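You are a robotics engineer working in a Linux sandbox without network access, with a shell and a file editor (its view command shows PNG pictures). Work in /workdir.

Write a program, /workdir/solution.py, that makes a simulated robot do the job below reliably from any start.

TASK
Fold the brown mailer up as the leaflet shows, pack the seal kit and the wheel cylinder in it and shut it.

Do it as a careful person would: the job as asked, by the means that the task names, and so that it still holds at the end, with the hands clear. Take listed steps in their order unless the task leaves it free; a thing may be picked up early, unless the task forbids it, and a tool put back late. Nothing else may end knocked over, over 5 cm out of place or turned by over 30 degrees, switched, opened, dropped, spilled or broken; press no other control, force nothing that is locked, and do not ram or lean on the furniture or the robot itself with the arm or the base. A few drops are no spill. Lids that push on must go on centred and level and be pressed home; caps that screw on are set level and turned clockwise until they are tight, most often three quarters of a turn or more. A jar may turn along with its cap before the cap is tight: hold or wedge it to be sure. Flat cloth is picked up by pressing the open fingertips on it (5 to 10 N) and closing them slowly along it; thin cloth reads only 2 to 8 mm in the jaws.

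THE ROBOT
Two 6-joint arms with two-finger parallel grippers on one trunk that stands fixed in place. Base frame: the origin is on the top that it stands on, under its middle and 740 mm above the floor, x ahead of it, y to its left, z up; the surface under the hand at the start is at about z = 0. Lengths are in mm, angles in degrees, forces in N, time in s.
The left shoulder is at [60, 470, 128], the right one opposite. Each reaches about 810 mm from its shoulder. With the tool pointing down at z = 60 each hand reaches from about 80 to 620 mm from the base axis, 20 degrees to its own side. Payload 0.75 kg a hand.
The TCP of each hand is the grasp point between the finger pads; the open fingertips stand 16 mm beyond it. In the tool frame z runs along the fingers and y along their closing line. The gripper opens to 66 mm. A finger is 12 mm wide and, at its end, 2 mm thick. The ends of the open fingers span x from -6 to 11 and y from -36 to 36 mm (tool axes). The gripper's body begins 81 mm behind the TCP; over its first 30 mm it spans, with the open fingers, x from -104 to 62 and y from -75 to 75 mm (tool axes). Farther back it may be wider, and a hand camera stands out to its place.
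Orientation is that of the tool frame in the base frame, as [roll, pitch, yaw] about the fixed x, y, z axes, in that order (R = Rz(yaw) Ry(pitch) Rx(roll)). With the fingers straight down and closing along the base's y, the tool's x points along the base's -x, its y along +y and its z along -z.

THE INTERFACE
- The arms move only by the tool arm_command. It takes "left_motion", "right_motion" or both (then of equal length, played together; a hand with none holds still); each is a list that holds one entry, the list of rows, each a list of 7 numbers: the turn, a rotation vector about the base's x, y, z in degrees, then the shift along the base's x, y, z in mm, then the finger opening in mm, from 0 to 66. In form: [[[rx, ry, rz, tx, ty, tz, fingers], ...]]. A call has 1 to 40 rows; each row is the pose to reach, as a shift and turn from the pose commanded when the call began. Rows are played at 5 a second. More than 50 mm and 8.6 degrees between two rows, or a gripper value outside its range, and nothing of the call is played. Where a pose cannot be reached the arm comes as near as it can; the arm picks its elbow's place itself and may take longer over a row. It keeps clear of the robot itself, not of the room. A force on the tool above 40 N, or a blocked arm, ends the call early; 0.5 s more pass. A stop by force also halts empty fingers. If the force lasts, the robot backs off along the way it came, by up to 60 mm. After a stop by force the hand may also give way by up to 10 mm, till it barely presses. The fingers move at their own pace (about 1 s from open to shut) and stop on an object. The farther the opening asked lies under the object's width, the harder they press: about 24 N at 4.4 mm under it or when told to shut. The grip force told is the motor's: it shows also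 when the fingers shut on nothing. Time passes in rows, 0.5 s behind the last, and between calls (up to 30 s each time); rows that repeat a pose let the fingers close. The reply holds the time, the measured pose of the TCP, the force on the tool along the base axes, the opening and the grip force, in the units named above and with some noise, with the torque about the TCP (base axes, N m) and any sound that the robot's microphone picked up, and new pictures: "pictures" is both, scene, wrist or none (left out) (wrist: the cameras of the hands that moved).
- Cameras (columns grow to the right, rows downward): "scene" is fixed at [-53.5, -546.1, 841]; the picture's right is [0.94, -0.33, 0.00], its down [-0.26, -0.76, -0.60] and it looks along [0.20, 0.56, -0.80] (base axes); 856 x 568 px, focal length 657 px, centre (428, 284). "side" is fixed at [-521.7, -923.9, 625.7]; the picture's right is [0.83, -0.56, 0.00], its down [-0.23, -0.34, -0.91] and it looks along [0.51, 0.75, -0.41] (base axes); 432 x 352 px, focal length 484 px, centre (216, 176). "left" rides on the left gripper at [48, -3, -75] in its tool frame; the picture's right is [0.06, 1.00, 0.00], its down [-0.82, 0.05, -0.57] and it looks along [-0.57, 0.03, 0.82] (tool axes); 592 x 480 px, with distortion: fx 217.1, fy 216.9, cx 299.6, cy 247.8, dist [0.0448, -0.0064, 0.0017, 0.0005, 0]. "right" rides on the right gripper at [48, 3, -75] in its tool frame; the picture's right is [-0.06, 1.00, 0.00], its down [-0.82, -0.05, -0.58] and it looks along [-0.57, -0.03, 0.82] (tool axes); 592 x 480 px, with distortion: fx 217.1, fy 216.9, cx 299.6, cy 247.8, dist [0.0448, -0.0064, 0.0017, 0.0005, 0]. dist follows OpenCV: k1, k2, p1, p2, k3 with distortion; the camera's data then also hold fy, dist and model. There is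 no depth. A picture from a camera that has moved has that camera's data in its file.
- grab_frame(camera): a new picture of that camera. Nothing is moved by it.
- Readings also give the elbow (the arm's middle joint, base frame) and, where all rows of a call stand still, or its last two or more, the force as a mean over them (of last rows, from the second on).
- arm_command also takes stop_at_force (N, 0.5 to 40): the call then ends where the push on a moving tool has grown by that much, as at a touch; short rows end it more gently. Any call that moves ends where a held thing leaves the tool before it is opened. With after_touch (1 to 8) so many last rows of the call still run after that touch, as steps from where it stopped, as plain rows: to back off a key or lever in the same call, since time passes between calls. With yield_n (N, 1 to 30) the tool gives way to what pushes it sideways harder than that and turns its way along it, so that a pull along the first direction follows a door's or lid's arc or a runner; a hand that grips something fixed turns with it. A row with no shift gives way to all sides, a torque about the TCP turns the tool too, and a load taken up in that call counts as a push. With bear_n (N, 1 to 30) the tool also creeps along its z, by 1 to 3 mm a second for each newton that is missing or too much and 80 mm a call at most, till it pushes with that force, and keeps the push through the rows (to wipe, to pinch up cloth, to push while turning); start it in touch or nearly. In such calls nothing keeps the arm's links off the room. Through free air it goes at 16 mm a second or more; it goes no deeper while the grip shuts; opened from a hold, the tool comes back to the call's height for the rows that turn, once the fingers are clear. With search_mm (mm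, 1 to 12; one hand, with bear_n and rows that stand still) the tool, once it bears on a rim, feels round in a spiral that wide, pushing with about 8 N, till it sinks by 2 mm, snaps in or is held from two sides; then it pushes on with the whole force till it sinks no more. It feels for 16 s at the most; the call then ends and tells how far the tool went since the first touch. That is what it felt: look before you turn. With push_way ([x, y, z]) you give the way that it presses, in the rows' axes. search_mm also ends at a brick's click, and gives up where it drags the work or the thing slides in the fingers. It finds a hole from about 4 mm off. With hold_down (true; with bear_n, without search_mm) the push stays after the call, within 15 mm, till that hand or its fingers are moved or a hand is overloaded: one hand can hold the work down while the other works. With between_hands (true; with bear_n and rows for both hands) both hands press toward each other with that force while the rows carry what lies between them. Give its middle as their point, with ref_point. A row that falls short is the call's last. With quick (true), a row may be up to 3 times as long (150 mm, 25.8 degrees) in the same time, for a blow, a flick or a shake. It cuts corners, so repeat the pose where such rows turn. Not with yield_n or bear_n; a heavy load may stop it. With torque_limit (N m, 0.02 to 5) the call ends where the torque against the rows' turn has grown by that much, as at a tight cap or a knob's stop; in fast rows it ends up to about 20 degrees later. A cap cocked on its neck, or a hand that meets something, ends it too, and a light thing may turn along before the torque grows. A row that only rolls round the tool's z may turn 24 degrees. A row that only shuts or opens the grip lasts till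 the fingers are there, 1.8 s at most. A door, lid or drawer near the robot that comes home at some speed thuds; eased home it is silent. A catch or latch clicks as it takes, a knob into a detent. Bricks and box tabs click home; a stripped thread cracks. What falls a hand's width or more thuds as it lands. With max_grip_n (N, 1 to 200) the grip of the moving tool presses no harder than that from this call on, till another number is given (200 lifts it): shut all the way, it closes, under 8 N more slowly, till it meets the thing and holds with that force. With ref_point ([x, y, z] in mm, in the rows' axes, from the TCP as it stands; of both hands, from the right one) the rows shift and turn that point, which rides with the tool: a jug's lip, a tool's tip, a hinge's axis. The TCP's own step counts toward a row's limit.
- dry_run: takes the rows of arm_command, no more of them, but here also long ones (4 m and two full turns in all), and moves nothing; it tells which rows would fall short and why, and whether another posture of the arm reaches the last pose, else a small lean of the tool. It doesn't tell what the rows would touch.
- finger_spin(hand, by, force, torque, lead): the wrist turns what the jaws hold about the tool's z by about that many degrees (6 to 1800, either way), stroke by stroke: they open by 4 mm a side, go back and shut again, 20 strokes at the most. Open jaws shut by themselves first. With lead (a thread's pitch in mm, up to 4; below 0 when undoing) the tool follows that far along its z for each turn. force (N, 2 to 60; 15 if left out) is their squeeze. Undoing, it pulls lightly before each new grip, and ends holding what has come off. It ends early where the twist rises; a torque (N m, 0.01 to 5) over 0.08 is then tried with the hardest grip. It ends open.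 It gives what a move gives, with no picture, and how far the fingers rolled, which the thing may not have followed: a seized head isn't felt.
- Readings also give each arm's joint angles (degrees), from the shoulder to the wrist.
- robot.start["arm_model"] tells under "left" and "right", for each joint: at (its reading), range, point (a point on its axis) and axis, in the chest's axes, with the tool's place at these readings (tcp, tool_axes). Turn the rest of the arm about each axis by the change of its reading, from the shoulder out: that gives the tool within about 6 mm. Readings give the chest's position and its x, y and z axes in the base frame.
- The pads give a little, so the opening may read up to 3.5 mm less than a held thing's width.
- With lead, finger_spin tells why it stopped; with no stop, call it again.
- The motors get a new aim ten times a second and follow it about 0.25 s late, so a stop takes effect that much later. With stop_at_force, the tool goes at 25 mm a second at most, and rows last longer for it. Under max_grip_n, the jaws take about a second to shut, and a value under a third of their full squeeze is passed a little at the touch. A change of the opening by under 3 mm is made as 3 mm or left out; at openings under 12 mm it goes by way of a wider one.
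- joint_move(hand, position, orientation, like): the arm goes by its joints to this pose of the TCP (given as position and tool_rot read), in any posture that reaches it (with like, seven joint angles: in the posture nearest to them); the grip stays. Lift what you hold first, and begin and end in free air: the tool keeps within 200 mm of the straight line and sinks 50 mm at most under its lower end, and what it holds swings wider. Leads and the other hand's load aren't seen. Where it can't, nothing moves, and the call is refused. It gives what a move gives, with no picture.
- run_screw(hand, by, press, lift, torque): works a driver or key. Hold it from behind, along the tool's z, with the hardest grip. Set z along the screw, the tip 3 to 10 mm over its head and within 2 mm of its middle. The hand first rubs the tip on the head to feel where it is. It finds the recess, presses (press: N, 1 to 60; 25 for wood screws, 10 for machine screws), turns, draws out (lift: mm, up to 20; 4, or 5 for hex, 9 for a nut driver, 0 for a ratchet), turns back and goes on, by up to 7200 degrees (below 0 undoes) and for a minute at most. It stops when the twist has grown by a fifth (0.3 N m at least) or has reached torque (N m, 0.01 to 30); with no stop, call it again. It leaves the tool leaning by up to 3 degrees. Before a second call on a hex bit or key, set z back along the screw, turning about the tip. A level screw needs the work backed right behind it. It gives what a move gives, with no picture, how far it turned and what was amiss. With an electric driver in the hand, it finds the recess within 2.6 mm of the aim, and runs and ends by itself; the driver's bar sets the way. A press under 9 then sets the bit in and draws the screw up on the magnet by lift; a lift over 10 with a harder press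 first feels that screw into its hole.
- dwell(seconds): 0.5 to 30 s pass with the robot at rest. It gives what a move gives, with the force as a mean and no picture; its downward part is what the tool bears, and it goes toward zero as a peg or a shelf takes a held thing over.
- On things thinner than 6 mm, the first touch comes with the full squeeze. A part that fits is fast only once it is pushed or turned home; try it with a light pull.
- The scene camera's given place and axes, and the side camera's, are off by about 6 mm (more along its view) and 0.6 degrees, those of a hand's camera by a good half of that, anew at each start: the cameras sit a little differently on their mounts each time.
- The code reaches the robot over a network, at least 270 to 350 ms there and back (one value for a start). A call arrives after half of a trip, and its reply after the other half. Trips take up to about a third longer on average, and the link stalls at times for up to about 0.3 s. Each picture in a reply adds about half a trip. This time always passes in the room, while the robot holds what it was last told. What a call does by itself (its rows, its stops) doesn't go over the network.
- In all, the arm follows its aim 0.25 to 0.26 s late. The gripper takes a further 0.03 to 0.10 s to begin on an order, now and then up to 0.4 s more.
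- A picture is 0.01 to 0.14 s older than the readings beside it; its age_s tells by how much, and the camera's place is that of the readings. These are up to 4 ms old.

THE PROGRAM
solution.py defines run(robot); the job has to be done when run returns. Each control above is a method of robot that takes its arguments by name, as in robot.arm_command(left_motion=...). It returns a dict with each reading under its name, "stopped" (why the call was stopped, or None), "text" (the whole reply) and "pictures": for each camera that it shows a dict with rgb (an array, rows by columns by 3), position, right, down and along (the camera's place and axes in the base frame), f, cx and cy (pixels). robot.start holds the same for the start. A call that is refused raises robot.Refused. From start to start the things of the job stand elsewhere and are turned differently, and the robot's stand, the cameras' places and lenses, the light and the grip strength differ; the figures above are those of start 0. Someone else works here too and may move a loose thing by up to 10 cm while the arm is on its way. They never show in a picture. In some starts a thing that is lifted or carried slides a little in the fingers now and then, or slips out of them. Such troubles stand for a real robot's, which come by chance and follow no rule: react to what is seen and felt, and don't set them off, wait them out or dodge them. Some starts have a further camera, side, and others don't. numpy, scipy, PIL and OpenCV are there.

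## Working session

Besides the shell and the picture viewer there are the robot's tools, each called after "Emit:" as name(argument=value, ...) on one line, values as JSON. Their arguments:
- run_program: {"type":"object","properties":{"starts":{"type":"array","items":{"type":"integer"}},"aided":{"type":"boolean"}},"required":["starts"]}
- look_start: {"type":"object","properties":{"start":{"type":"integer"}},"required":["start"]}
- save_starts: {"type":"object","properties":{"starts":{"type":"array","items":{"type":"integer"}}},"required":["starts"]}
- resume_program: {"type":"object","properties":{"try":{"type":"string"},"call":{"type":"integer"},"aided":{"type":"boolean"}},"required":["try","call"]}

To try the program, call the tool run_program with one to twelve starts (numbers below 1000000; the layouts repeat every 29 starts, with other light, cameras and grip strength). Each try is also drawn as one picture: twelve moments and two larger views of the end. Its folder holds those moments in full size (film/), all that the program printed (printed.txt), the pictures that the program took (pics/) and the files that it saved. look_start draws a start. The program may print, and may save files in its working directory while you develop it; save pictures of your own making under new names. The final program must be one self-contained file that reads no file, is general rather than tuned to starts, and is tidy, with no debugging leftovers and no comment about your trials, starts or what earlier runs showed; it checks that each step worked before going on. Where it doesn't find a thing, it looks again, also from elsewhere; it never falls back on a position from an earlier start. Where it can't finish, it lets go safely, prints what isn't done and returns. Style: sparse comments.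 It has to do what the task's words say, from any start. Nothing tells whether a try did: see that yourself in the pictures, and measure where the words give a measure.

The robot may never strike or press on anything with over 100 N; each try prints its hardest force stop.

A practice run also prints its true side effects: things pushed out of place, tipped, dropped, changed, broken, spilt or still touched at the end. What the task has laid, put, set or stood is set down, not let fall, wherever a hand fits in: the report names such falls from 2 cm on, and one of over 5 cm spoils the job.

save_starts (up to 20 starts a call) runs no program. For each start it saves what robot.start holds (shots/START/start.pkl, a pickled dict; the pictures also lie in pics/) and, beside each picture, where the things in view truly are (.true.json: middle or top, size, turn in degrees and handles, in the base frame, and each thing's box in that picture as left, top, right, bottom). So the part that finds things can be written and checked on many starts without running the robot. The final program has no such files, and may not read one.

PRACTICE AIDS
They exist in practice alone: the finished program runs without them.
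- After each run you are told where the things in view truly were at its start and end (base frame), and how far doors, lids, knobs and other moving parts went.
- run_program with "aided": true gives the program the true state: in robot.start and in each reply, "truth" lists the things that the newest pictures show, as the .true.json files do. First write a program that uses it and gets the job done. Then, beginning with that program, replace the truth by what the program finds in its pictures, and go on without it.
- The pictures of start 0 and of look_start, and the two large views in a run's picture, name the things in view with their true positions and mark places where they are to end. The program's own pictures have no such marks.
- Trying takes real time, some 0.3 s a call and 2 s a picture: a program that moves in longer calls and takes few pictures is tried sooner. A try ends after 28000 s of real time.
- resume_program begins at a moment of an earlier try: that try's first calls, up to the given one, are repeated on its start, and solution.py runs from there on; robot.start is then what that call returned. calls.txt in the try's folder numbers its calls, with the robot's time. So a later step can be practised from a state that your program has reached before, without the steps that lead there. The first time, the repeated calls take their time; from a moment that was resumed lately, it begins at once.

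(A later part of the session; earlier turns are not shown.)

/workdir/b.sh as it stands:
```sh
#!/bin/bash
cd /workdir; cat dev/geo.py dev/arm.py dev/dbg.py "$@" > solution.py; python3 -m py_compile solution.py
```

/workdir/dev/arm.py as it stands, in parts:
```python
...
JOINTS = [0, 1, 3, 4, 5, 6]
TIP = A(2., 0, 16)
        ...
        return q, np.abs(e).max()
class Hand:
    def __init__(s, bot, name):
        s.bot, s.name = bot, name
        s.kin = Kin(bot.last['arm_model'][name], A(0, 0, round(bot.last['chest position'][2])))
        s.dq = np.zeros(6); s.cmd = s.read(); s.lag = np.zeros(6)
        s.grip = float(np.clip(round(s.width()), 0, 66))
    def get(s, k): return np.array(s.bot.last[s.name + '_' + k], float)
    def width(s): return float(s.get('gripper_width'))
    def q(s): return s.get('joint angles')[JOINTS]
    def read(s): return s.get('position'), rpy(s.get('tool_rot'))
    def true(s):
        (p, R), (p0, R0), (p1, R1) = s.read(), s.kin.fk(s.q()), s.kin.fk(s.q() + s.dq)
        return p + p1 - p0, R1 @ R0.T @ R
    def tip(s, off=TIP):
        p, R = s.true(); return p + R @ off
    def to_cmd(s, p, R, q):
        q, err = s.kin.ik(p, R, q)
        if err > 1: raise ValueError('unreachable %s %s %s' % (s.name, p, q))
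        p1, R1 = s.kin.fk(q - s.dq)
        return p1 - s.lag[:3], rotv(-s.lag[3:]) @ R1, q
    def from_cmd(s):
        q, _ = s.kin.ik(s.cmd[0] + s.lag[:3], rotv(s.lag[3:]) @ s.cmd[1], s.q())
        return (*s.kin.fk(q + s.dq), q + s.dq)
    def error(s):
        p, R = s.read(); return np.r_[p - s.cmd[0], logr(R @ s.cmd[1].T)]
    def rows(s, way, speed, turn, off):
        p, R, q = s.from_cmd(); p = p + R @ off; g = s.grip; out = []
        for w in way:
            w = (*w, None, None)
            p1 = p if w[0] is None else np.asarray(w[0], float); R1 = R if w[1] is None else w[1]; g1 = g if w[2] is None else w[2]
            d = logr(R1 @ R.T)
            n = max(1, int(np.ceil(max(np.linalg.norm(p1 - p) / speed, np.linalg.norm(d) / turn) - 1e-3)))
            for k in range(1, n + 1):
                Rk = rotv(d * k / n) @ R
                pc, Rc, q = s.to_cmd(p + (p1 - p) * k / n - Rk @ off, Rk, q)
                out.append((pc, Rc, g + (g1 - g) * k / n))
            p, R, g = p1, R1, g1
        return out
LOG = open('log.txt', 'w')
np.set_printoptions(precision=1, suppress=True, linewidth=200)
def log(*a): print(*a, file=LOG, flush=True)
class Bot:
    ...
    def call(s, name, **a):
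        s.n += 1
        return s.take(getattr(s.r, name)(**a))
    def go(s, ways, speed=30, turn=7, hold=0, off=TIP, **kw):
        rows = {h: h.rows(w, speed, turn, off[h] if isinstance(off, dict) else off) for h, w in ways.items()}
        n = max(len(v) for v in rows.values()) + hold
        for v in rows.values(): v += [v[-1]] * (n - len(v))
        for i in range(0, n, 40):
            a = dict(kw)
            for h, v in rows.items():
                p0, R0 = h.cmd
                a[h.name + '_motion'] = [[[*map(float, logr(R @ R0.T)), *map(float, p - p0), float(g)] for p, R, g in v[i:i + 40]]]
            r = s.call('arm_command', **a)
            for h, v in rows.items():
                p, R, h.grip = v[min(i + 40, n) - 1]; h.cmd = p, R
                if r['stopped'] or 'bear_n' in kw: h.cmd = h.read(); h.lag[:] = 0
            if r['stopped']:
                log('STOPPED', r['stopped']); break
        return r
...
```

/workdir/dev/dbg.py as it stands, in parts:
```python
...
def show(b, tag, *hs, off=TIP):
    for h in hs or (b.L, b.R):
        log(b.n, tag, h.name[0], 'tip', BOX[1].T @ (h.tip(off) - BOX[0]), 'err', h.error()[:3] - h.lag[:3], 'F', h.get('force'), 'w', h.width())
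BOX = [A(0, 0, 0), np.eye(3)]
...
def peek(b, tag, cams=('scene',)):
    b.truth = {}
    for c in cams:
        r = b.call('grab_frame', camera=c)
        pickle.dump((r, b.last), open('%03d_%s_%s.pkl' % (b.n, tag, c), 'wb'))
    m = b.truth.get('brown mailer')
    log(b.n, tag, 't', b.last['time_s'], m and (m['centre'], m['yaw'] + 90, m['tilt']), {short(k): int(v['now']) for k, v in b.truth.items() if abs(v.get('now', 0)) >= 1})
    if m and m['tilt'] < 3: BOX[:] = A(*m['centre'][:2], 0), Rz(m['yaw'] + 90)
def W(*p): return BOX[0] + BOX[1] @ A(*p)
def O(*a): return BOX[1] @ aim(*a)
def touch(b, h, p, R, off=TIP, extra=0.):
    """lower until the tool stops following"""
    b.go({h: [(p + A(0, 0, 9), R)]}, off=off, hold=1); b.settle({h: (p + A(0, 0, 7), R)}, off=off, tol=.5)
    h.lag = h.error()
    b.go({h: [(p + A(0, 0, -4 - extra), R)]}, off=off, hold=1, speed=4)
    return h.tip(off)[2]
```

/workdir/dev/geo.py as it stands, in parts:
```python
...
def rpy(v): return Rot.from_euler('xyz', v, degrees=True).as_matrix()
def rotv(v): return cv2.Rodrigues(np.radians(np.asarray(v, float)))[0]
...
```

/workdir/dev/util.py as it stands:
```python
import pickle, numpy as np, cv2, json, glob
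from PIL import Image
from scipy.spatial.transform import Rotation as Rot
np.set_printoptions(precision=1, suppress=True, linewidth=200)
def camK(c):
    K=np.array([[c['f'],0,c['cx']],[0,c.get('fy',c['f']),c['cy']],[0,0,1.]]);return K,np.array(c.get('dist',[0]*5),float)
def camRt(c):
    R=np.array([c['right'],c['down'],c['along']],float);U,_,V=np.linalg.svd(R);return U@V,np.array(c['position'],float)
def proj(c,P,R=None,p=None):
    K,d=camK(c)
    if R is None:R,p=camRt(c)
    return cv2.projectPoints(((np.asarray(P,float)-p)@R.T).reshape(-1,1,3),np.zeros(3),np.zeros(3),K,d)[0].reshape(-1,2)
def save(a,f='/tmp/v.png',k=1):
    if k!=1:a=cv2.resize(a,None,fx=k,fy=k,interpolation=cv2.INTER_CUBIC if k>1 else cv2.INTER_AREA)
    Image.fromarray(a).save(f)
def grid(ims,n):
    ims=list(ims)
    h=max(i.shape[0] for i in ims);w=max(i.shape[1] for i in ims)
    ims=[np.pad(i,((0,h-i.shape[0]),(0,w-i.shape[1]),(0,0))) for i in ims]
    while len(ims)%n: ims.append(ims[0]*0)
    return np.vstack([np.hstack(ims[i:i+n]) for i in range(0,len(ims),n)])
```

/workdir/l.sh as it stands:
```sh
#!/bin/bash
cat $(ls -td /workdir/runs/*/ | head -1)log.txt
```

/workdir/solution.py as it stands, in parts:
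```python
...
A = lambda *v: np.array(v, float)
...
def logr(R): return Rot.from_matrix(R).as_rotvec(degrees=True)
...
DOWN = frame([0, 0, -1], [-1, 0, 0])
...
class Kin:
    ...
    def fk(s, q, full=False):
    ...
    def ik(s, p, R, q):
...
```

View /tmp/v.png

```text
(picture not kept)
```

```bash
cd /workdir
cat > dev/id2.py <<'E'
import sys,glob,pickle,runpy,os
os.chdir('/tmp');G=runpy.run_path('/workdir/solution.py');globals().update(G)
import cv2
np.set_printoptions(precision=2,suppress=True,linewidth=200)
ims=[]
for run in sys.argv[1:]:
  run=glob.glob('/workdir/runs/'+run+'*')[0]
  T=pickle.load(open(run+'/trace.pkl','rb'));st=pickle.load(open('/workdir/shots/%s/start.pkl'%run.split('start')[-1],'rb'))
  for h in('left','right'):
    k=Kin(st['arm_model'][h],A(0,0,128));E=[];TQ=[];Q=[];JI=[];RR=[]
    print(h,'start pose',T[0][2][h][1][0],logr(T[0][2][h][1][1]@DOWN.T))
    for tag,t,d in T:
        cmd,rd,q,F,M=d[h];qc,_=k.ik(*cmd,q);qm,_=k.ik(*rd,q);J=k.fk(qm,True)[2]
        TQ.append(J[:3].T@F*180/np.pi/1000+J[3:].T@M);E.append(qc-qm);Q.append(qm)
        D=np.eye(6);D[3:,3:]=cmd[1]@T[0][2][h][0][1].T;JI.append(np.linalg.solve(J,D))
    E,TQ,Q,JI=map(np.array,(E,TQ,Q,JI));dQ=np.diff(Q,axis=0,prepend=Q[:1])
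    rows=[];y=[]
    for i in range(1,len(T)):
        if T[i][0]!='step':continue
        for j in range(6):
            if abs(dQ[i,j])>.35:
                r=np.zeros(18);r[:6]=-JI[i,j];r[6+j]=np.sign(dQ[i,j]);r[12+j]=1;w=(1,1,1,.4,.6,.4)[j];rows.append(r*w);y.append(E[i,j]*w)
    rows=np.r_[rows,np.diag([.01]*12+[1]*6)];y=np.r_[y,np.zeros(18)]
    x=np.linalg.lstsq(rows,y,rcond=None)[0];print(' offset',x[:6],'fric',x[6:12],'bias',x[12:])
    E=E+JI@x[:6]
    print(' K',A(*[np.polyfit(E[:,j],TQ[:,j],1)[0] for j in range(6)]),'corr',A(*[np.corrcoef(E[:,j],TQ[:,j])[0,1] for j in range(6)]))
    row=[]
    for j in range(6):
        im=np.full((200,220,3),255,np.uint8);cv2.line(im,(0,100),(220,100),(200,200,200));cv2.line(im,(110,0),(110,200),(200,200,200));cv2.rectangle(im,(0,0),(219,199),(0,0,0))
        for i in range(1,len(T)):
            c={'big':(255,0,0),'step':(0,0,255),'dwell':(0,160,0)}[T[i][0]]
            cv2.circle(im,(int(110+np.clip(Q[i,j]-Q[i-1,j],-1.3,1.3)*80),int(100-E[i,j]*60)),2,c,-1)
        row.append(im)
    ims.append(np.hstack(row))
    if h=='right':
        for i in range(1,20):print(T[i][0],'dQ',dQ[i],'E',E[i],'TQ',TQ[i])
cv2.imwrite('/tmp/v.png',np.vstack(ims)[...,::-1])
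E
python3 dev/id2.py 008
```

```text
left start pose [306.4 358.6 314.5] [ 0.1  0.5 -0.1]
 offset [-1.11 -0.07  3.1  -0.25 -0.62  0.14] fric [0.17 0.65 0.4  0.17 0.2  0.03] bias [ 0.   -0.41 -0.35 -0.02 -0.12  0.01]
 K [-1.22 -1.27 -6.99 -0.46 -1.6  -0.03] corr [-0.43 -0.57 -0.93 -0.36 -0.3  -0.13]
right start pose [ 395.8 -469.7  204.9] [ 0.   0.5 -0.1]
 offset [ 0.42  0.49  5.07  0.02 -0.83 -0.03] fric [ 0.19  0.88  0.44  0.1   0.16 -0.01] bias [ 0.   -0.67 -0.47  0.07  0.   -0.  ]
 K [-0.99 -1.32 -6.78 -0.59 -2.07 -0.06] corr [-0.44 -0.61 -0.93 -0.34 -0.33 -0.23]
big dQ [ 40.37  -8.87  33.2   43.67 -39.97 -81.64] E [ 0.34  0.29 -0.14  0.16 -0.08  0.13] TQ [-0.35 -1.86 -2.44  0.41 -0.23 -0.04]
step dQ [ 0.21  0.1  -0.03  0.35  0.03 -0.04] E [ 0.34 -0.02 -0.31  0.01 -0.31  0.37] TQ [ 0.23 -1.01 -0.42  0.06  0.44 -0.06]
step dQ [ 0.45 -0.04  0.1  -0.05 -0.48  0.83] E [ 0.19 -0.28 -0.71  0.36 -0.13 -0.17] TQ [-0.    0.67  1.58 -0.5   0.7  -0.07]
step dQ [ 0.3   0.11 -0.48  0.51 -0.14  0.21] E [ 0.4  -0.88 -0.73  0.35 -0.51  0.11] TQ [ 0.01  1.67  2.63 -0.84  0.69 -0.13]
step dQ [ 0.65 -0.12 -0.27  0.61 -0.85  0.26] E [ 0.25 -1.26 -0.95  0.25 -0.17  0.33] TQ [-0.71  2.22  2.52 -1.06  0.25 -0.16]
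step dQ [ 1.18 -0.87 -0.93  0.8  -1.1   1.23] E [ 0.09 -1.36 -1.03  0.48 -0.12  0.07] TQ [-0.54  3.05  3.11 -1.09  0.28 -0.12]
dwell dQ [ 0.04 -0.07 -0.28 -0.05 -0.05  0.17] E [ 0.06 -1.28 -0.75  0.54 -0.07 -0.1 ] TQ [-0.59  2.38  1.7  -0.65 -0.22 -0.06]
step dQ [-0.   -0.21 -0.08  0.18  0.05  0.02] E [-0.14 -1.27 -0.87  0.56  0.07  0.09] TQ [-0.05  2.98  2.22 -0.7  -0.19 -0.09]
step dQ [-0.48 -0.09 -0.33  0.62  0.48 -0.14] E [ 0.05 -1.47 -0.84  0.23 -0.12  0.55] TQ [ 0.72  3.34  3.04 -0.68  0.07 -0.05]
step dQ [-0.2  -0.39 -0.58  0.15  0.29  1.2 ] E [-0.25 -1.57 -0.77  0.57  0.06 -0.15] TQ [ 0.43  2.77  2.85 -0.74  0.08 -0.08]
step dQ [-0.63 -0.77 -0.25  0.88  0.36  0.11] E [-0.11 -1.27 -1.02  0.2   0.19  0.26] TQ [ 0.32  3.05  3.02 -0.59  0.08  0.08]
step dQ [-1.1  -0.78 -1.05  1.19  1.08  0.76] E [ 0.01 -1.47 -0.98 -0.    0.07  0.54] TQ [ 0.44  2.96  2.58 -0.74 -0.12 -0.14]
dwell dQ [-0.08 -0.09 -0.15  0.09  0.07  0.01] E [ 0.09 -1.38 -0.84 -0.09  0.    0.54] TQ [ 0.18  2.49  1.85 -0.62 -0.32 -0.13]
step dQ [ 0.06  0.05 -0.1   0.12  0.07  0.26] E [ 0.23 -1.23 -0.94 -0.01  0.12  0.48] TQ [ 0.05  2.75  2.85 -0.87  0.   -0.07]
step dQ [ 0.39 -0.14 -0.25 -0.17  0.14  1.09] E [ 0.14 -0.79 -0.99  0.46  0.27 -0.29] TQ [-0.28  2.31  2.99 -0.93  0.1  -0.03]
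step dQ [ 0.28  0.   -0.63  0.58  0.88 -0.03] E [ 0.37 -0.29 -0.86  0.37 -0.14  0.26] TQ [ 0.33  1.31  3.6  -1.08  0.93 -0.11]
step dQ [ 0.89  0.05 -0.54  0.06  0.15  1.23] E [-0.    0.17 -0.81  0.81  0.18 -0.45] TQ [ 0.81  0.51  4.03 -1.09  1.83 -0.13]
step dQ [ 0.78  0.83 -0.59  1.81  0.76  0.04] E [ 0.25  0.33 -1.2  -0.01  0.37  0.55] TQ [ 1.07  0.12  3.66 -0.89  1.69 -0.06]
dwell dQ [ 0.06 -0.01 -0.08  0.03 -0.03 -0.  ] E [ 0.18  0.35 -1.12 -0.05  0.42  0.56] TQ [ 0.79 -0.    2.84 -0.75  1.35 -0.07]
```

View /tmp/v.png

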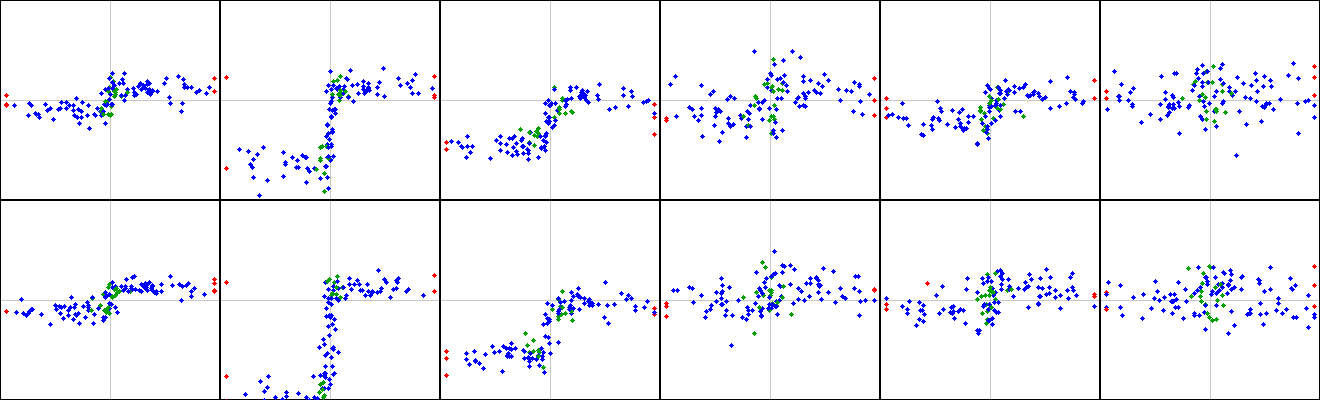

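```bash
cd /workdir
python3 - <<'E'
s=open('dev/arm.py').read()
a=s.index('class Hand:');b=s.index('LOG = open')
s=s[:a]+'''class Hand:
    def __init__(s, bot, name):
        s.bot, s.name = bot, name
        s.kin = Kin(bot.last['arm_model'][name], A(0, 0, round(bot.last['chest position'][2])))
        s.dq = np.zeros(6); s.way = np.zeros(6); s.bias = np.zeros(6)
        s.aim = s.q(); s.cmd = s.kin.fk(s.aim + s.lead(s.aim))
        s.grip = float(np.clip(round(s.width()), 0, 66))
    def get(s, k): return np.array(s.bot.last[s.name + '_' + k], float)
    def width(s): return float(s.get('gripper_width'))
    def read(s): return s.get('position'), rpy(s.get('tool_rot'))
    def q(s):
        q = s.get('joint angles')[JOINTS]; p, R, J, _ = s.kin.fk(q, True); J = J[:3]
        return q + J.T @ np.linalg.solve(J @ J.T + np.eye(3) * .3, s.get('position') - p)
    def true(s): return s.kin.fk(s.q() + s.dq)
    def tip(s, off=TIP):
        p, R = s.true(); return p + R @ off
    def lead(s, q):
        """How far the command has to run ahead of each joint: sag under the arm's weight and friction."""
        pt = s.kin.fk(q, True)[3]; r = np.linalg.norm(pt[4, :2] - pt[0, :2]) / 450
        return A(0, -.55 * r, -.4, 0, -.05, 0) + A(.18, .25 + .52 * r, .42, .12, .18, 0) * s.way + s.bias
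    def learn(s, gain=1.):
        s.bias = s.bias + gain * (s.aim - s.q()); s.aim = s.aim - gain * (s.aim - s.q())
    def rebase(s):
        s.cmd = s.read(); s.aim = s.q(); s.way = np.zeros(6); s.bias = np.zeros(6)
    def aimed(s, off=TIP):
        p, R = s.kin.fk(s.aim + s.dq); return p + R @ off, R
    def rows(s, way, speed, turn, off):
        p, R = s.aimed(off); q = s.aim + s.dq; g = s.grip; out = []
        for w in way:
            w = (*w, None, None)
            p1 = p if w[0] is None else np.asarray(w[0], float); R1 = R if w[1] is None else w[1]; g1 = g if w[2] is None else w[2]
            d = logr(R1 @ R.T)
            n = max(1, int(np.ceil(max(np.linalg.norm(p1 - p) / speed, np.linalg.norm(d) / turn) - 1e-3)))
            for k in range(1, n + 1):
                Rk = rotv(d * k / n) @ R; pk = p + (p1 - p) * k / n
                q, err = s.kin.ik(pk - Rk @ off, Rk, q)
                if err > 1: raise ValueError('unreachable %s %s %s' % (s.name, pk, q))
                out.append((q - s.dq, g + (g1 - g) * k / n))
            p, R, g = p1, R1, g1
        return out
    def play(s, rows):
        p0, R0 = s.cmd; out = []
        for q, s.grip in rows:
            s.way = np.clip(s.way + (q - s.aim) / .08, -1, 1); s.aim = q
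            s.cmd = p, R = s.kin.fk(q + s.lead(q))
            out.append([*map(float, logr(R @ R0.T)), *map(float, p - p0), float(s.grip)])
        return [out]
'''+s[b:]
a=s.index('    def go(s');
s=s[:a]+'''    def go(s, ways, speed=30, turn=6.5, hold=0, off=TIP, **kw):
        rows = {h: h.rows(w, speed, turn, off[h] if isinstance(off, dict) else off) for h, w in ways.items()}
        n = max(len(v) for v in rows.values()) + hold
        for v in rows.values(): v += [v[-1]] * (n - len(v))
        for i in range(0, n, 40):
            r = s.call('arm_command', **{h.name + '_motion': h.play(v[i:i + 40]) for h, v in rows.items()}, **kw)
            if r['stopped'] or 'bear_n' in kw:
                for h in rows: h.rebase()
            if r['stopped']:
                log('STOPPED', r['stopped']); break
        return r
    def settle(s, goals, off=TIP, tol=1., n=3):
        for _ in range(n):
            bad = {h: [g] for h, g in goals.items() if np.linalg.norm(h.tip(off) - g[0]) > tol}
            for h in goals: h.learn()
            if not bad: break
            s.go(bad, off=off, hold=1)
'''
open('dev/arm.py','w').write(s)
s=open('dev/dbg.py').read()
s=s.replace("h.error()[:3] - h.lag[:3]","BOX[1].T @ (h.tip(off) - h.aimed(off)[0])").replace("'F', h.get('force')","'F', BOX[1].T @ h.get('force')")
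s=s[:s.index('def touch')]+'''def touch(b, h, p, R, off=TIP, extra=0.):
    b.go({h: [(p + A(0, 0, 18), R), (p + A(0, 0, 8), R)]}, off=off, hold=1); b.settle({h: (p + A(0, 0, 6), R)}, off=off, tol=.7, n=2)
    b.go({h: [(p + A(0, 0, -2 - extra), R)]}, off=off, hold=1, speed=4)
    return h.tip(off)[2]
def low(R, w):
    a, c = A(2, w / 2, 16), A(2, -w / 2, 16)
    return a if (R @ a)[2] < (R @ c)[2] else c
'''
open('dev/dbg.py','w').write(s)
E
cat > dev/e6.py <<'E'
def run(robot):
    b = Bot(robot); L, R = b.L, b.R
    L.dq = A(2.0, .4, -.5, -3.3, -.4, .2); R.dq = A(-.2, 0, .3, -.3, .25, -4.3)
    peek(b, 'start')
    b.go({L: [(W(0, 20, 60), O(-70, 0, 0), 0)], R: [(W(28, -235, 60), O(90, 26, -90), 0)]}, hold=1); show(b, 'over')
    touch(b, L, W(0, 20, 3), O(-70, 0, 0), extra=6); show(b, 'held', L)
    for name, Rr, w in (('outer26', O(90, 26, -90), 0), ('pad15', O(90, 15, -90), 66), ('pad35', O(90, 35, -90), 66), ('end50', O(90, 50, -90), 0), ('narrow25', O(90, 25, 0), 0)):
        off = low(Rr, w)
        if name == 'narrow25': off = A(-3, 0, 16) if (Rr @ A(-1, 0, 0))[2] > 0 else A(7, 0, 16)
        b.go({R: [(W(28, -232, 40), Rr, w)]}, off=off, hold=2); peek(b, name + '_pre', ('right',))
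        z0 = touch(b, R, W(28, -230, 0), Rr, off); show(b, 'touch', R, off=off)
        b.go({R: [(W(28, -229, z0 + .3),), (W(28, -219, z0 + .3),)]}, off=off, hold=1, speed=3); show(b, 'push', R, off=off)
        for z in (2, 5, 12):
            b.go({R: [(W(28, -219 + z * z / 270, z0 + z),)]}, off=off, hold=1, speed=2); show(b, 'up %d' % z, R, off=off); peek(b, name + '_%d' % z, ('right',))
        b.go({R: [(W(28, -235, 20),)]}, off=off)
    b.go({L: [(W(0, 20, 60),)]})
E
./b.sh dev/e6.py; ./mock.py 0
```

```text
mock ok
left [55.  0. 66.  0. 47. 13.] [ 71.  22. 125.   3.  92.  49.] maxstep [3. 4. 9. 1. 5. 5.]
right [ 43.   5.  86.   3.  29. -67.] [ 66.  25. 130.  99.  84.  51.] maxstep [ 4.  5.  9. 14.  9. 15.]
```

Emit:
run_program(starts=[0], aided=true)

```text
start 0: the program ran to its end; ended at 97 s after 76 calls; force stops 0; side effects: none; picture: runs/009_start0/film.png
truly, at the start (base frame, mm): brown mailer middle [159.0, 145.0, 2.0], turned -79.0 degrees; seal kit middle [77.0, -302.0, 20.0], turned 164.0 degrees; brown mailer inside top [163.0, 146.0, 3.0], turned -79.0 degrees; wheel cylinder middle [104.0, -210.0, 25.0], turned 164.0 degrees; brown mailer right lid wing middle [341.0, 77.0, 2.0], turned to 0.0 degrees (shut 90.0, open 0.0); brown mailer right back ear middle [260.0, 55.0, 2.0], turned to 0.0 degrees (shut 90.0, open 0.0); brown mailer lid middle [322.0, 176.0, 2.0], turned to -0.0 degrees (shut 90.0, open 0.0); brown mailer tuck flap middle [399.0, 191.0, 2.0], turned to -0.0 degrees (shut 90.0, open 0.0); brown mailer back wall middle [241.0, 161.0, 2.0], turned to -0.0 degrees (shut 90.0, open 0.0); blue shorts middle [345.0, -374.0, 33.0], its own corners (two of the hem, then the upper outer ends) [[337.0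, -426.0, 1.0], [454.0, -421.0, 1.0], [468.0, -313.0, 3.0], [319.0, -286.0, 3.0]], the middle of its top edge [424.0, -358.0, 1.0], 18% lying open; box leaflet middle [577.0, 127.0, 133.0], turned -96.0 degrees; brown mailer right outer wall middle [182.0, 26.0, 2.0], turned to -0.0 degrees (shut 90.0, open 0.0); brown mailer right wall top middle [188.0, -9.0, 2.0], turned to -0.0 degrees (shut 90.0, open 0.0); brown mailer right inner wall middle [195.0, -43.0, 2.0], turned to -0.0 degrees (shut 90.0, open 0.0); brown mailer left lid wing middle [303.0, 275.0, 2.0], turned to 0.0 degrees (shut 90.0, open 0.0); brown mailer left back ear middle [220.0, 266.0, 2.0], turned to 0.0 degrees (shut 90.0, open 0.0)
truly, at the end (base frame, mm): brown mailer middle [159.0, 143.0, 2.0], turned -79.0 degrees; seal kit middle [77.0, -302.0, 20.0], turned 164.0 degrees; brown mailer inside top [163.0, 144.0, 3.0], turned -79.0 degrees; wheel cylinder middle [104.0, -210.0, 25.0], turned 164.0 degrees; brown mailer right inner wall middle [196.0, -45.0, 2.0], turned to 0.0 degrees (shut 90.0, open 0.0); brown mailer right wall top middle [189.0, -11.0, 2.0], turned to -0.0 degrees (shut 90.0, open 0.0); brown mailer front wall middle [77.0, 127.0, 2.0], turned to 0.0 degrees (shut 90.0, open 0.0); brown mailer back wall middle [242.0, 159.0, 2.0], turned to 0.0 degrees (shut 90.0, open 0.0); brown mailer left outer wall middle [136.0, 262.0, 2.0], turned to 0.1 degrees (shut 90.0, open 0.0); brown mailer right outer wall middle [183.0, 24.0, 2.0], turned to -0.0 degrees (shut 90.0, open 0.0); brown mailer left front ear middle [58.0, 233.0, 2.0], turned to 0.0 degrees (shut 90.0, open 0.0); brown mailer left back ear middle [220.0, 264.0, 2.0], turned to 0.0 degrees (shut 90.0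, open 0.0); brown mailer right back ear middle [261.0, 53.0, 2.0], turned to 0.0 degrees (shut 90.0, open 0.0); brown mailer left wall top middle [129.0, 297.0, 2.0], turned to -0.0 degrees (shut 90.0, open 0.0); brown mailer right front ear middle [99.0, 21.0, 2.0], turned to 0.0 degrees (shut 90.0, open 0.0); brown mailer lid middle [323.0, 175.0, 2.0], turned to -0.0 degrees (shut 90.0, open 0.0)
truly, parts that move: brown mailer right lid wing turns from 90 (shut) to 0 (open) degrees: 0 at the start, 0 to 0 on the way, -0 at the end; brown mailer right back ear turns from 90 (shut) to 0 (open) degrees: 0 at the start, 0 to 0 on the way, 0 at the end; brown mailer lid turns from 90 (shut) to 0 (open) degrees: -0 at the start, -0 to -0 on the way, -0 at the end; brown mailer tuck flap turns from 90 (shut) to 0 (open) degrees: -0 at the start, -0 to -0 on the way, -0 at the end; brown mailer back wall turns from 90 (shut) to 0 (open) degrees: -0 at the start, -0 to -0 on the way, 0 at the end; brown mailer right outer wall turns from 90 (shut) to 0 (open) degrees: -0 at the start, -0 to 3.7 on the way, -0 at the end; brown mailer right wall top turns from 90 (shut) to 0 (open) degrees: -0 at the start, -0 to 1.6 on the way, -0 at the end; brown mailer right inner wall turns from 90 (shut) to 0 (open) degrees: -0 at the start, -0 to 1.3 on the way, 0 at the end
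```

```bash
cd /workdir; ./l.sh
```

```text
1 start t 0.0 ([159.0, 145.0, 2.0], 11.0, 0) {}
2 over l tip [-1.9 22.  58.9] err [-1.9  2.  -1.1] F [  3.1 -12.   -0.8] w 0.0
2 over r tip [  27.3 -236.8   60.4] err [-0.7 -1.8  0.4] F [0.6 0.2 6.2] w 0.0
6 held l tip [-0.7 20.4  4. ] err [-0.7  0.4  9. ] F [ 0.3  4.4 35.6] w 0.0
8 outer26_pre t 10.7 ([159.0, 145.0, 2.0], 11.0, 0) {}
12 touch r tip [  29.8 -230.7    0.4] err [ 1.8 -0.7  2.4] F [ 1.5 -0.8 10.7] w 0.0
13 push r tip [  30.5 -224.     0.6] err [ 2.5 -5.  -0.1] F [-11.4 -20.5   6.4] w 0.0
14 up 2 r tip [  30.8 -224.1    0.7] err [ 2.8 -5.1 -1.7] F [ -3.7 -11.5  -3.5] w 0.0
15 outer26_2 t 19.9 ([159.0, 145.0, 2.0], 11.0, 0) {}
16 up 5 r tip [  30.5 -224.3    1.3] err [ 2.5 -5.4 -4.1] F [ -2.8 -10.1  -4.6] w 0.0
17 outer26_5 t 21.8 ([159.0, 145.0, 2.0], 11.0, 0) {}
18 up 12 r tip [  29.3 -224.2    3.3] err [ 1.3 -5.8 -9.1] F [ -0.4  -5.7 -10.2] w 0.0
19 outer26_12 t 24.1 ([159.0, 145.0, 2.0], 11.0, 0) {}
22 pad15_pre t 27.3 ([159.0, 144.0, 2.0], 11.0, 0) {}
25 touch r tip [  27.9 -229.2    0.7] err [-0.1  0.8  2.7] F [ 2.2  2.5 16.2] w 65.9
26 push r tip [  27.3 -221.8    0.8] err [-0.7 -2.8 -0.2] F [ -8.5 -15.5   3.3] w 65.9
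27 up 2 r tip [  27.5 -221.9    1.6] err [-0.5 -2.9 -1.2] F [-2.2 -6.2 -4.1] w 65.9
28 pad15_2 t 35.4 ([159.0, 144.0, 2.0], 11.0, 0) {}
29 up 5 r tip [  27.7 -221.9    2.2] err [-0.3 -2.9 -3.6] F [-1.9 -7.  -6. ] w 65.9
30 pad15_5 t 37.4 ([159.0, 144.0, 2.0], 11.0, 0) {'row': 1}
31 up 12 r tip [  27.7 -222.     5.7] err [-0.3 -3.5 -7. ] F [ 0.1 -5.6 -8.7] w 65.9
32 pad15_12 t 39.7 ([159.0, 144.0, 2.0], 11.0, 0) {'rwt': 1, 'row': 2}
35 pad35_pre t 43.3 ([159.0, 144.0, 2.0], 11.0, 0) {'riw': 1, 'rwt': 1}
39 touch r tip [  28.5 -229.3    1.2] err [0.5 0.7 3.2] F [-1.7 -3.1 10.8] w 65.1
40 push r tip [  28.9 -219.5    1.4] err [ 0.9 -0.5 -0. ] F [ -7.6 -12.4   3.2] w 65.9
41 up 2 r tip [  28.5 -218.7    1.9] err [ 0.5  0.3 -1.2] F [-0.2 -2.1 -6. ] w 65.9
42 pad35_2 t 53.0 ([159.0, 144.0, 2.0], 11.0, 0) {'riw': 1, 'rwt': 1, 'row': 2}
43 up 5 r tip [  27.9 -218.7    2.2] err [-0.1  0.2 -4. ] F [-1.8 -1.5 -7.7] w 65.9
44 pad35_5 t 54.9 ([159.0, 144.0, 2.0], 11.0, 0) {'riw': 1, 'rwt': 1, 'row': 2}
45 up 12 r tip [  27.2 -219.5    6.6] err [-0.8 -1.1 -6.6] F [-1.5 -0.3 -9.4] w 65.9
46 pad35_12 t 57.2 ([159.0, 144.0, 2.0], 11.0, 0) {'riw': 1, 'rwt': 1, 'row': 3}
49 end50_pre t 60.7 ([159.0, 143.0, 2.0], 11.0, 0) {'riw': 1, 'rwt': 1}
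53 touch r tip [  28.4 -229.8    1. ] err [0.4 0.2 3. ] F [-0.3 -3.9  9.9] w 0.0
54 push r tip [  28.2 -221.8    0.9] err [ 0.2 -2.8 -0.4] F [ -9.9 -15.8   7.8] w 0.0
55 up 2 r tip [  28.2 -221.9    1. ] err [ 0.2 -2.9 -2. ] F [-4.  -7.  -4.9] w 0.0
56 end50_2 t 70.0 ([159.0, 143.0, 2.0], 11.0, 0) {'riw': 1, 'rwt': 1}
57 up 5 r tip [  28.3 -222.     1.2] err [ 0.3 -3.1 -4.9] F [-1.8 -5.1 -7.2] w 0.0
58 end50_5 t 71.9 ([159.0, 143.0, 2.0], 11.0, 0) {'riw': 1, 'rwt': 1}
59 up 12 r tip [  28.3 -221.6    6.9] err [ 0.3 -3.1 -6.1] F [-0.3 -5.4 -9.3] w 0.0
60 end50_12 t 74.3 ([159.0, 143.0, 2.0], 11.0, 0) {'riw': 1, 'rwt': 1, 'row': 2}
63 narrow25_pre t 80.0 ([159.0, 143.0, 2.0], 11.0, 0) {'riw': 1, 'rwt': 1}
67 touch r tip [  28.  -229.     5.3] err [0.  1.  7.3] F [ -2.4 -11.5  26.8] w 0.0
68 push r tip [  30.7 -217.8    5.4] err [ 2.7  1.2 -0.2] F [ -8.3 -10.3   1.2] w 0.0
69 up 2 r tip [  29.8 -217.2    6.1] err [ 1.8  1.7 -1.3] F [ 1.7 -0.3 -4.4] w 0.0
70 narrow25_2 t 89.8 ([159.0, 143.0, 2.0], 11.0, 0) {}
71 up 5 r tip [  29.9 -217.5    6.3] err [ 1.9  1.4 -4. ] F [ 1.1 -0.2 -9.3] w 0.0
72 narrow25_5 t 91.7 ([159.0, 143.0, 2.0], 11.0, 0) {}
73 up 12 r tip [  29.1 -217.9   12. ] err [ 1.1  0.6 -5.3] F [-0.3 -0.7 -9.1] w 0.0
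74 narrow25_12 t 94.1 ([159.0, 143.0, 2.0], 11.0, 0) {}
```

```bash
cd /workdir
cat >> dev/dbg.py <<'E'
TRACE = []
_go = Bot.go
def _traced(s, ways, *a, **k):
    q0 = {h: h.q() for h in ways}
    r = _go(s, ways, *a, **k)
    for h in ways:
        TRACE.append(dict(n=s.n, h=h.name, q0=q0[h], q=h.q(), aim=h.aim, way=h.way, bias=h.bias, qc=h.aim + h.lead(h.aim), F=h.get('force'), M=h.get('torque'), z=h.tip()[2], stop=r['stopped']))
    pickle.dump(TRACE, open('trace.pkl', 'wb'))
    return r
Bot.go = _traced
E
cat > dev/e7.py <<'E'
def run(robot):
    b = Bot(robot); L, R = b.L, b.R
    L.dq = A(2.0, .4, -.5, -3.3, -.4, .2); R.dq = A(-.2, 0, .3, -.3, .25, -4.3)
    peek(b, 'start')
    Rr = O(90, 25, -90); off = low(Rr, 66)
    b.go({L: [(W(0, 50, 60), O(-70, 20, 0), 0)], R: [(W(28, -235, 60), Rr, 66)]}, hold=1); show(b, 'over')
    touch(b, L, W(0, 50, 3), O(-70, 20, 0), extra=3); show(b, 'held', L)
    peek(b, 'pre', ('right',))
    z0 = touch(b, R, W(28, -230, 0), Rr, off); show(b, 'touch', R, off=off)
    b.go({R: [(W(28, -229, z0 + .3),), (W(28, -217, z0 + .3),)]}, off=off, hold=1, speed=3); show(b, 'push', R, off=off)
    def pt(r, t): return W(28, -88.2 - r * np.cos(np.radians(t)), z0 + r * np.sin(np.radians(t)))
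    for t0, t in ((0, 8), (8, 16), (16, 24)):
        b.go({R: [(pt(128, a), O(90, 25 + a, -90)) for a in range(t0 + 2, t + 1, 2)]}, off=off, hold=1); show(b, 'arc %d' % t, R, off=off); peek(b, 'arc%d' % t, ('right',))
    b.go({R: [(pt(150, 20), O(90, 50, -90))]}, off=off, hold=1); peek(b, 'rel', ('right',))
    for t in (30, 45, 60, 75, 90, 105):
        b.go({R: [(W(28, -235, 10), O(90, 50, -90), 66), (W(28, -235, 3),)]}, off=off, hold=1)
        b.go({R: [(W(28, -140, 3),), (pt(50, 10),)] + [(pt(50, a), None, 66) for a in range(15, t + 1, 5)]}, off=off, hold=1, speed=10); show(b, 'fold %d' % t, R, off=off); peek(b, 'fold%d' % t, ('right', 'scene'))
        b.go({R: [(pt(50, a),) for a in range(t, 10, -10)] + [(W(28, -200, 10),)]}, off=off, hold=1); peek(b, 'back%d' % t, ('right',))
        if t >= 45: break
    b.call('dwell', seconds=20); peek(b, 'later', ('right',))
E
./b.sh dev/e7.py; ./mock.py 0
```

```text
mock ok
left [ 56. -16.  69. -13.  21.  26.] [ 75.  20. 146.  -1.  90.  50.] maxstep [ 3.  6. 11.  2.  8.  4.]
right [ 43.   5.  86.   3.  29. -31.] [ 64.  26. 127.  89.  84.  42.] maxstep [ 3.  5.  5.  7.  6. 10.]
```

Emit:
run_program(starts=[0], aided=true)

```text
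start 0: the program ran to its end; ended at 68 s after 34 calls; force stops 0; side effects: parcel is still touched; picture: runs/010_start0/film.png
truly, at the start (base frame, mm): brown mailer middle [159.0, 145.0, 2.0], turned -79.0 degrees; seal kit middle [77.0, -302.0, 20.0], turned 164.0 degrees; brown mailer inside top [163.0, 146.0, 3.0], turned -79.0 degrees; wheel cylinder middle [104.0, -210.0, 25.0], turned 164.0 degrees; brown mailer right lid wing middle [341.0, 77.0, 2.0], turned to 0.0 degrees (shut 90.0, open 0.0); brown mailer right back ear middle [260.0, 55.0, 2.0], turned to 0.0 degrees (shut 90.0, open 0.0); brown mailer lid middle [322.0, 176.0, 2.0], turned to -0.0 degrees (shut 90.0, open 0.0); brown mailer tuck flap middle [399.0, 191.0, 2.0], turned to -0.0 degrees (shut 90.0, open 0.0); brown mailer back wall middle [241.0, 161.0, 2.0], turned to -0.0 degrees (shut 90.0, open 0.0); blue shorts middle [345.0, -374.0, 33.0], its own corners (two of the hem, then the upper outer ends) [[337.0, -426.0, 1.0], [454.0, -421.0, 1.0], [468.0, -313.0, 3.0], [319.0, -286.0, 3.0]], the middle of its top edge [424.0, -358.0, 1.0], 18% lying open; box leaflet middle [577.0, 127.0, 133.0], turned -96.0 degrees; brown mailer right outer wall middle [182.0, 26.0, 2.0], turned to -0.0 degrees (shut 90.0, open 0.0); brown mailer right wall top middle [188.0, -9.0, 2.0], turned to -0.0 degrees (shut 90.0, open 0.0); brown mailer right inner wall middle [195.0, -43.0, 2.0], turned to -0.0 degrees (shut 90.0, open 0.0); brown mailer left lid wing middle [303.0, 275.0, 2.0], turned to 0.0 degrees (shut 90.0, open 0.0); brown mailer left back ear middle [220.0, 266.0, 2.0], turned to 0.0 degrees (shut 90.0, open 0.0)
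truly, at the end (base frame, mm): brown mailer middle [161.0, 141.0, 2.0], turned -78.0 degrees; seal kit middle [77.0, -302.0, 20.0], turned 164.0 degrees; brown mailer inside top [165.0, 142.0, 3.0], turned -78.0 degrees; wheel cylinder middle [104.0, -210.0, 25.0], turned 164.0 degrees; brown mailer right inner wall middle [198.0, -41.0, 35.0], turned to 5.0 degrees (shut 90.0, open 0.0); brown mailer right wall top middle [192.0, -10.0, 20.0], turned to 5.5 degrees (shut 90.0, open 0.0); brown mailer left outer wall middle [136.0, 260.0, 2.0], turned to 0.1 degrees (shut 90.0, open 0.0); brown mailer right outer wall middle [185.0, 24.0, 10.0], turned to 15.5 degrees (shut 90.0, open 0.0); brown mailer front wall middle [79.0, 124.0, 2.0], turned to 0.1 degrees (shut 90.0, open 0.0); brown mailer left front ear middle [58.0, 230.0, 2.0], turned to 0.0 degrees (shut 90.0, open 0.0); brown mailer back wall middle [243.0, 158.0, 2.0], turned to 0.0 degrees (shut 90.0, open 0.0); brown mailer left back ear middle [220.0, 263.0, 2.0], turned to 0.0 degrees (shut 90.0, open 0.0); brown mailer left wall top middle [129.0, 295.0, 2.0], turned to -0.0 degrees (shut 90.0, open 0.0); brown mailer right back ear middle [263.0, 52.0, 2.0], turned to 0.0 degrees (shut 90.0, open 0.0); brown mailer left inner wall middle [122.0, 329.0, 2.0], turned to -0.0 degrees (shut 90.0, open 0.0); brown mailer right front ear middle [101.0, 19.0, 2.0], turned to 0.0 degrees (shut 90.0, open 0.0)
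truly, parts that move: brown mailer right lid wing turns from 90 (shut) to 0 (open) degrees: 0 at the start, 0 to 0 on the way, 0 at the end; brown mailer right back ear turns from 90 (shut) to 0 (open) degrees: 0 at the start, 0 to 0 on the way, 0 at the end; brown mailer lid turns from 90 (shut) to 0 (open) degrees: -0 at the start, -0 to -0 on the way, -0 at the end; brown mailer tuck flap turns from 90 (shut) to 0 (open) degrees: -0 at the start, -0 to -0 on the way, -0 at the end; brown mailer back wall turns from 90 (shut) to 0 (open) degrees: -0 at the start, -0 to -0 on the way, 0 at the end; brown mailer right outer wall turns from 90 (shut) to 0 (open) degrees: -0 at the start, -0 to 36.8 on the way, 15.5 at the end; brown mailer right wall top turns from 90 (shut) to 0 (open) degrees: -0 at the start, -0 to 18.3 on the way, 5.5 at the end; brown mailer right inner wall turns from 90 (shut) to 0 (open) degrees: -0 at the start, -0 to 17.9 on the way, 5 at the end
```

```bash
cd /workdir; ./l.sh; ./v.py w=320 n=4 arc rel fold
```

```text
1 start t 0.0 ([159.0, 145.0, 2.0], 11.0, 0) {}
2 over l tip [-1.  51.5 60.4] err [-1.   1.5  0.4] F [  2.6 -10.8  -0.4] w 0.0
2 over r tip [  27.3 -236.6   60.3] err [-0.7 -1.6  0.3] F [0.8 0.6 6.3] w 65.9
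6 held l tip [-0.6 44.4  6.4] err [-0.6 -5.6  8.4] F [-1.2  7.1 24.8] w 0.0
7 pre t 9.3 ([159.0, 142.0, 2.0], 11.0, 0) {}
11 touch r tip [  27.4 -230.4    1.1] err [-0.6 -0.4  3.1] F [ 2.4  0.5 17.2] w 65.9
12 push r tip [  29.1 -222.4    1.3] err [ 1.1 -5.4 -0.1] F [-11.2 -22.7   7.3] w 65.9
13 arc 8 r tip [  29.4 -222.5    9.9] err [ 1.4 -7.5 -9.1] F [10.8  4.7 -3.7] w 65.9
14 arc8 t 19.8 ([160.0, 142.0, 2.0], 11.0, 0) {'riw': 1, 'rwt': 2, 'row': 1}
15 arc 16 r tip [  28.8 -216.2   30.6] err [ 0.8 -4.9 -5.8] F [ 8.4  4.2 -2.9] w 65.9
16 arc16 t 22.1 ([160.0, 142.0, 2.0], 11.0, 0) {'riw': 13, 'rwt': 13}
17 arc 24 r tip [  29.  -207.8   47.9] err [ 1.  -2.6 -5.2] F [ 7.1  7.4 -3.8] w 65.9
18 arc24 t 24.5 ([160.0, 142.0, 2.0], 11.0, 0) {'riw': 17, 'rwt': 18, 'row': 3}
20 rel t 26.2 ([160.0, 142.0, 2.0], 11.0, 0) {'riw': 3, 'rwt': 3}
22 fold 30 r tip [  28.5 -135.3   15.9] err [  0.5  -3.8 -10.2] F [  2.   -2.3 -10.2] w 65.9
24 fold30 t 32.5 ([160.0, 142.0, 2.0], 12.0, 0) {'rwt': 7, 'row': 23, 'riw': 5}
26 back30 t 35.5 ([160.0, 142.0, 2.0], 12.0, 0) {'riw': 5, 'rwt': 5, 'row': 8}
28 fold 45 r tip [  28.6 -126.6   26.9] err [ 0.6 -3.  -9.6] F [-1.1 -5.1 -7.9] w 65.9
30 fold45 t 42.3 ([161.0, 142.0, 2.0], 12.0, 0) {'rwt': 1, 'row': 36, 'riw': 1}
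32 back45 t 45.8 ([161.0, 142.0, 2.0], 12.0, 0) {'riw': 5, 'rwt': 5, 'row': 15}
34 later t 67.1 ([161.0, 141.0, 2.0], 12.0, 0) {'riw': 5, 'rwt': 5, 'row': 15}
```

View /tmp/v.png

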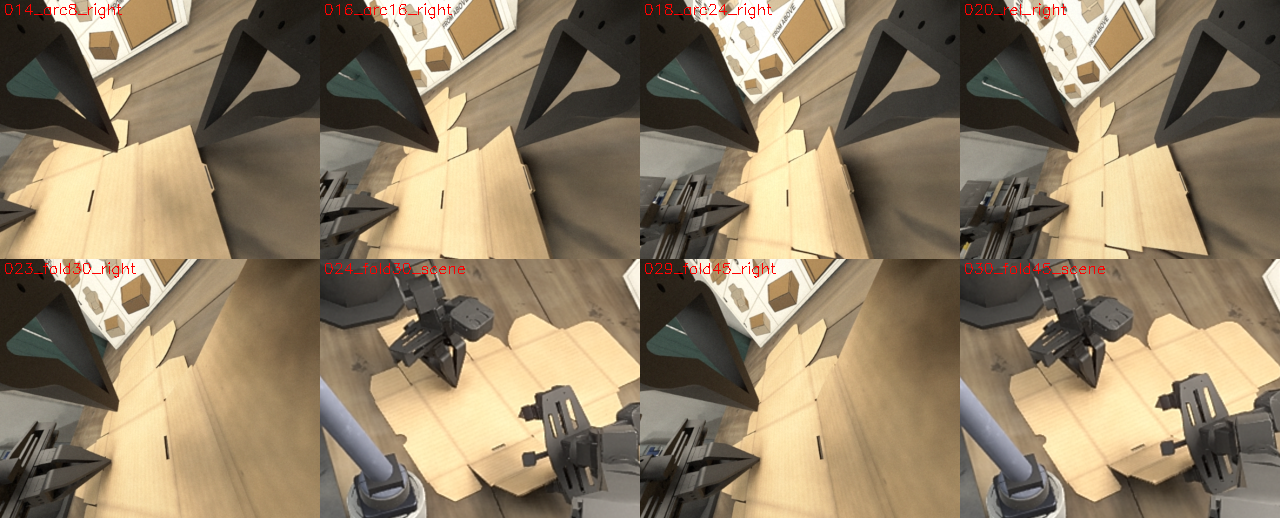

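```bash
cd /workdir
cat > dev/e8.py <<'E'
def run(robot):
    b = Bot(robot); L, R = b.L, b.R
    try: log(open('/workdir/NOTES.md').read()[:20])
    except Exception as e: log(e)
    L.dq = A(2.0, .4, -.5, -3.3, -.4, .2); R.dq = A(-.2, 0, .3, -.3, .25, -4.3)
    peek(b, 'start')
    Rl = O(0, 25, -90); off = low(Rl, 66); Rr = O(110, 35, 0); V = 62
    b.go({R: [(W(40, -65, 60), Rr, 0)], L: [(W(-124, V, 130), Rl, 66), (W(-124, V, 50),)]}, hold=1, off={L: off, R: TIP})
    touch(b, R, W(40, -65, 3), Rr, extra=3); show(b, 'held', R)
    peek(b, 'pre', ('left',))
    z0 = touch(b, L, W(-123, V, 0), Rl, off); show(b, 'touch', L, off=off)
    b.go({L: [(W(-123, V, z0 + .3),), (W(-111, V, z0 + .3),)]}, off=off, hold=1, speed=3); show(b, 'push', L, off=off)
    def pt(r, t, n=0):
        t = np.radians(t); return W(-51.5 - r * np.cos(t) - n * np.sin(t), V, 1.5 + r * np.sin(t) - n * np.cos(t))
    for t0, t in ((0, 20), (20, 40), (40, 60)):
        b.go({L: [(pt(59, a), O(0, 25 + a / 3, -90)) for a in range(t0 + 4, t + 1, 4)]}, off=off, hold=1); show(b, 'arc %d' % t, L, off=off); peek(b, 'arc%d' % t, ('left',))
    b.go({L: [(pt(80, 50),)]}, off=off, hold=1); peek(b, 'rel', ('left',))
    Rl = O(0, 48, -90)
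    b.go({L: [(pt(85, 20), Rl), (pt(85, 20), Rl, 0), (pt(80, 6),), (pt(50, 8),)]}, hold=1)
    t0 = 10
    for t in (70, 90, 110, 130, 150, 175):
        tilt = lambda a: O(0, 48 - max(0, a - 90) * .3, -90)
        b.go({L: [(pt(52, a, 2), tilt(a)) for a in range(t0, t + 1, 5)]}, hold=1); show(b, 'fold %d' % t, L); peek(b, 'fold%d' % t, ('scene',))
        t0 = int(t * .4) // 5 * 5
        b.go({L: [(pt(52, a, 2), tilt(a)) for a in range(t, t0 - 1, -5)]}, hold=1); peek(b, 'back%d' % t, ('scene',))
E
./b.sh dev/e8.py; ./mock.py 0
```

```text
mock ok
left [ 56.  -6.  64. -36.  51.  30.] [120.  25. 134.  -2.  95.  60.] maxstep [6. 5. 7. 2. 5. 3.]
right [ 44.   8.  75.   1.  47. -76.] [66. 42. 92. 40. 86. 37.] maxstep [2. 3. 4. 3. 4. 7.]
```

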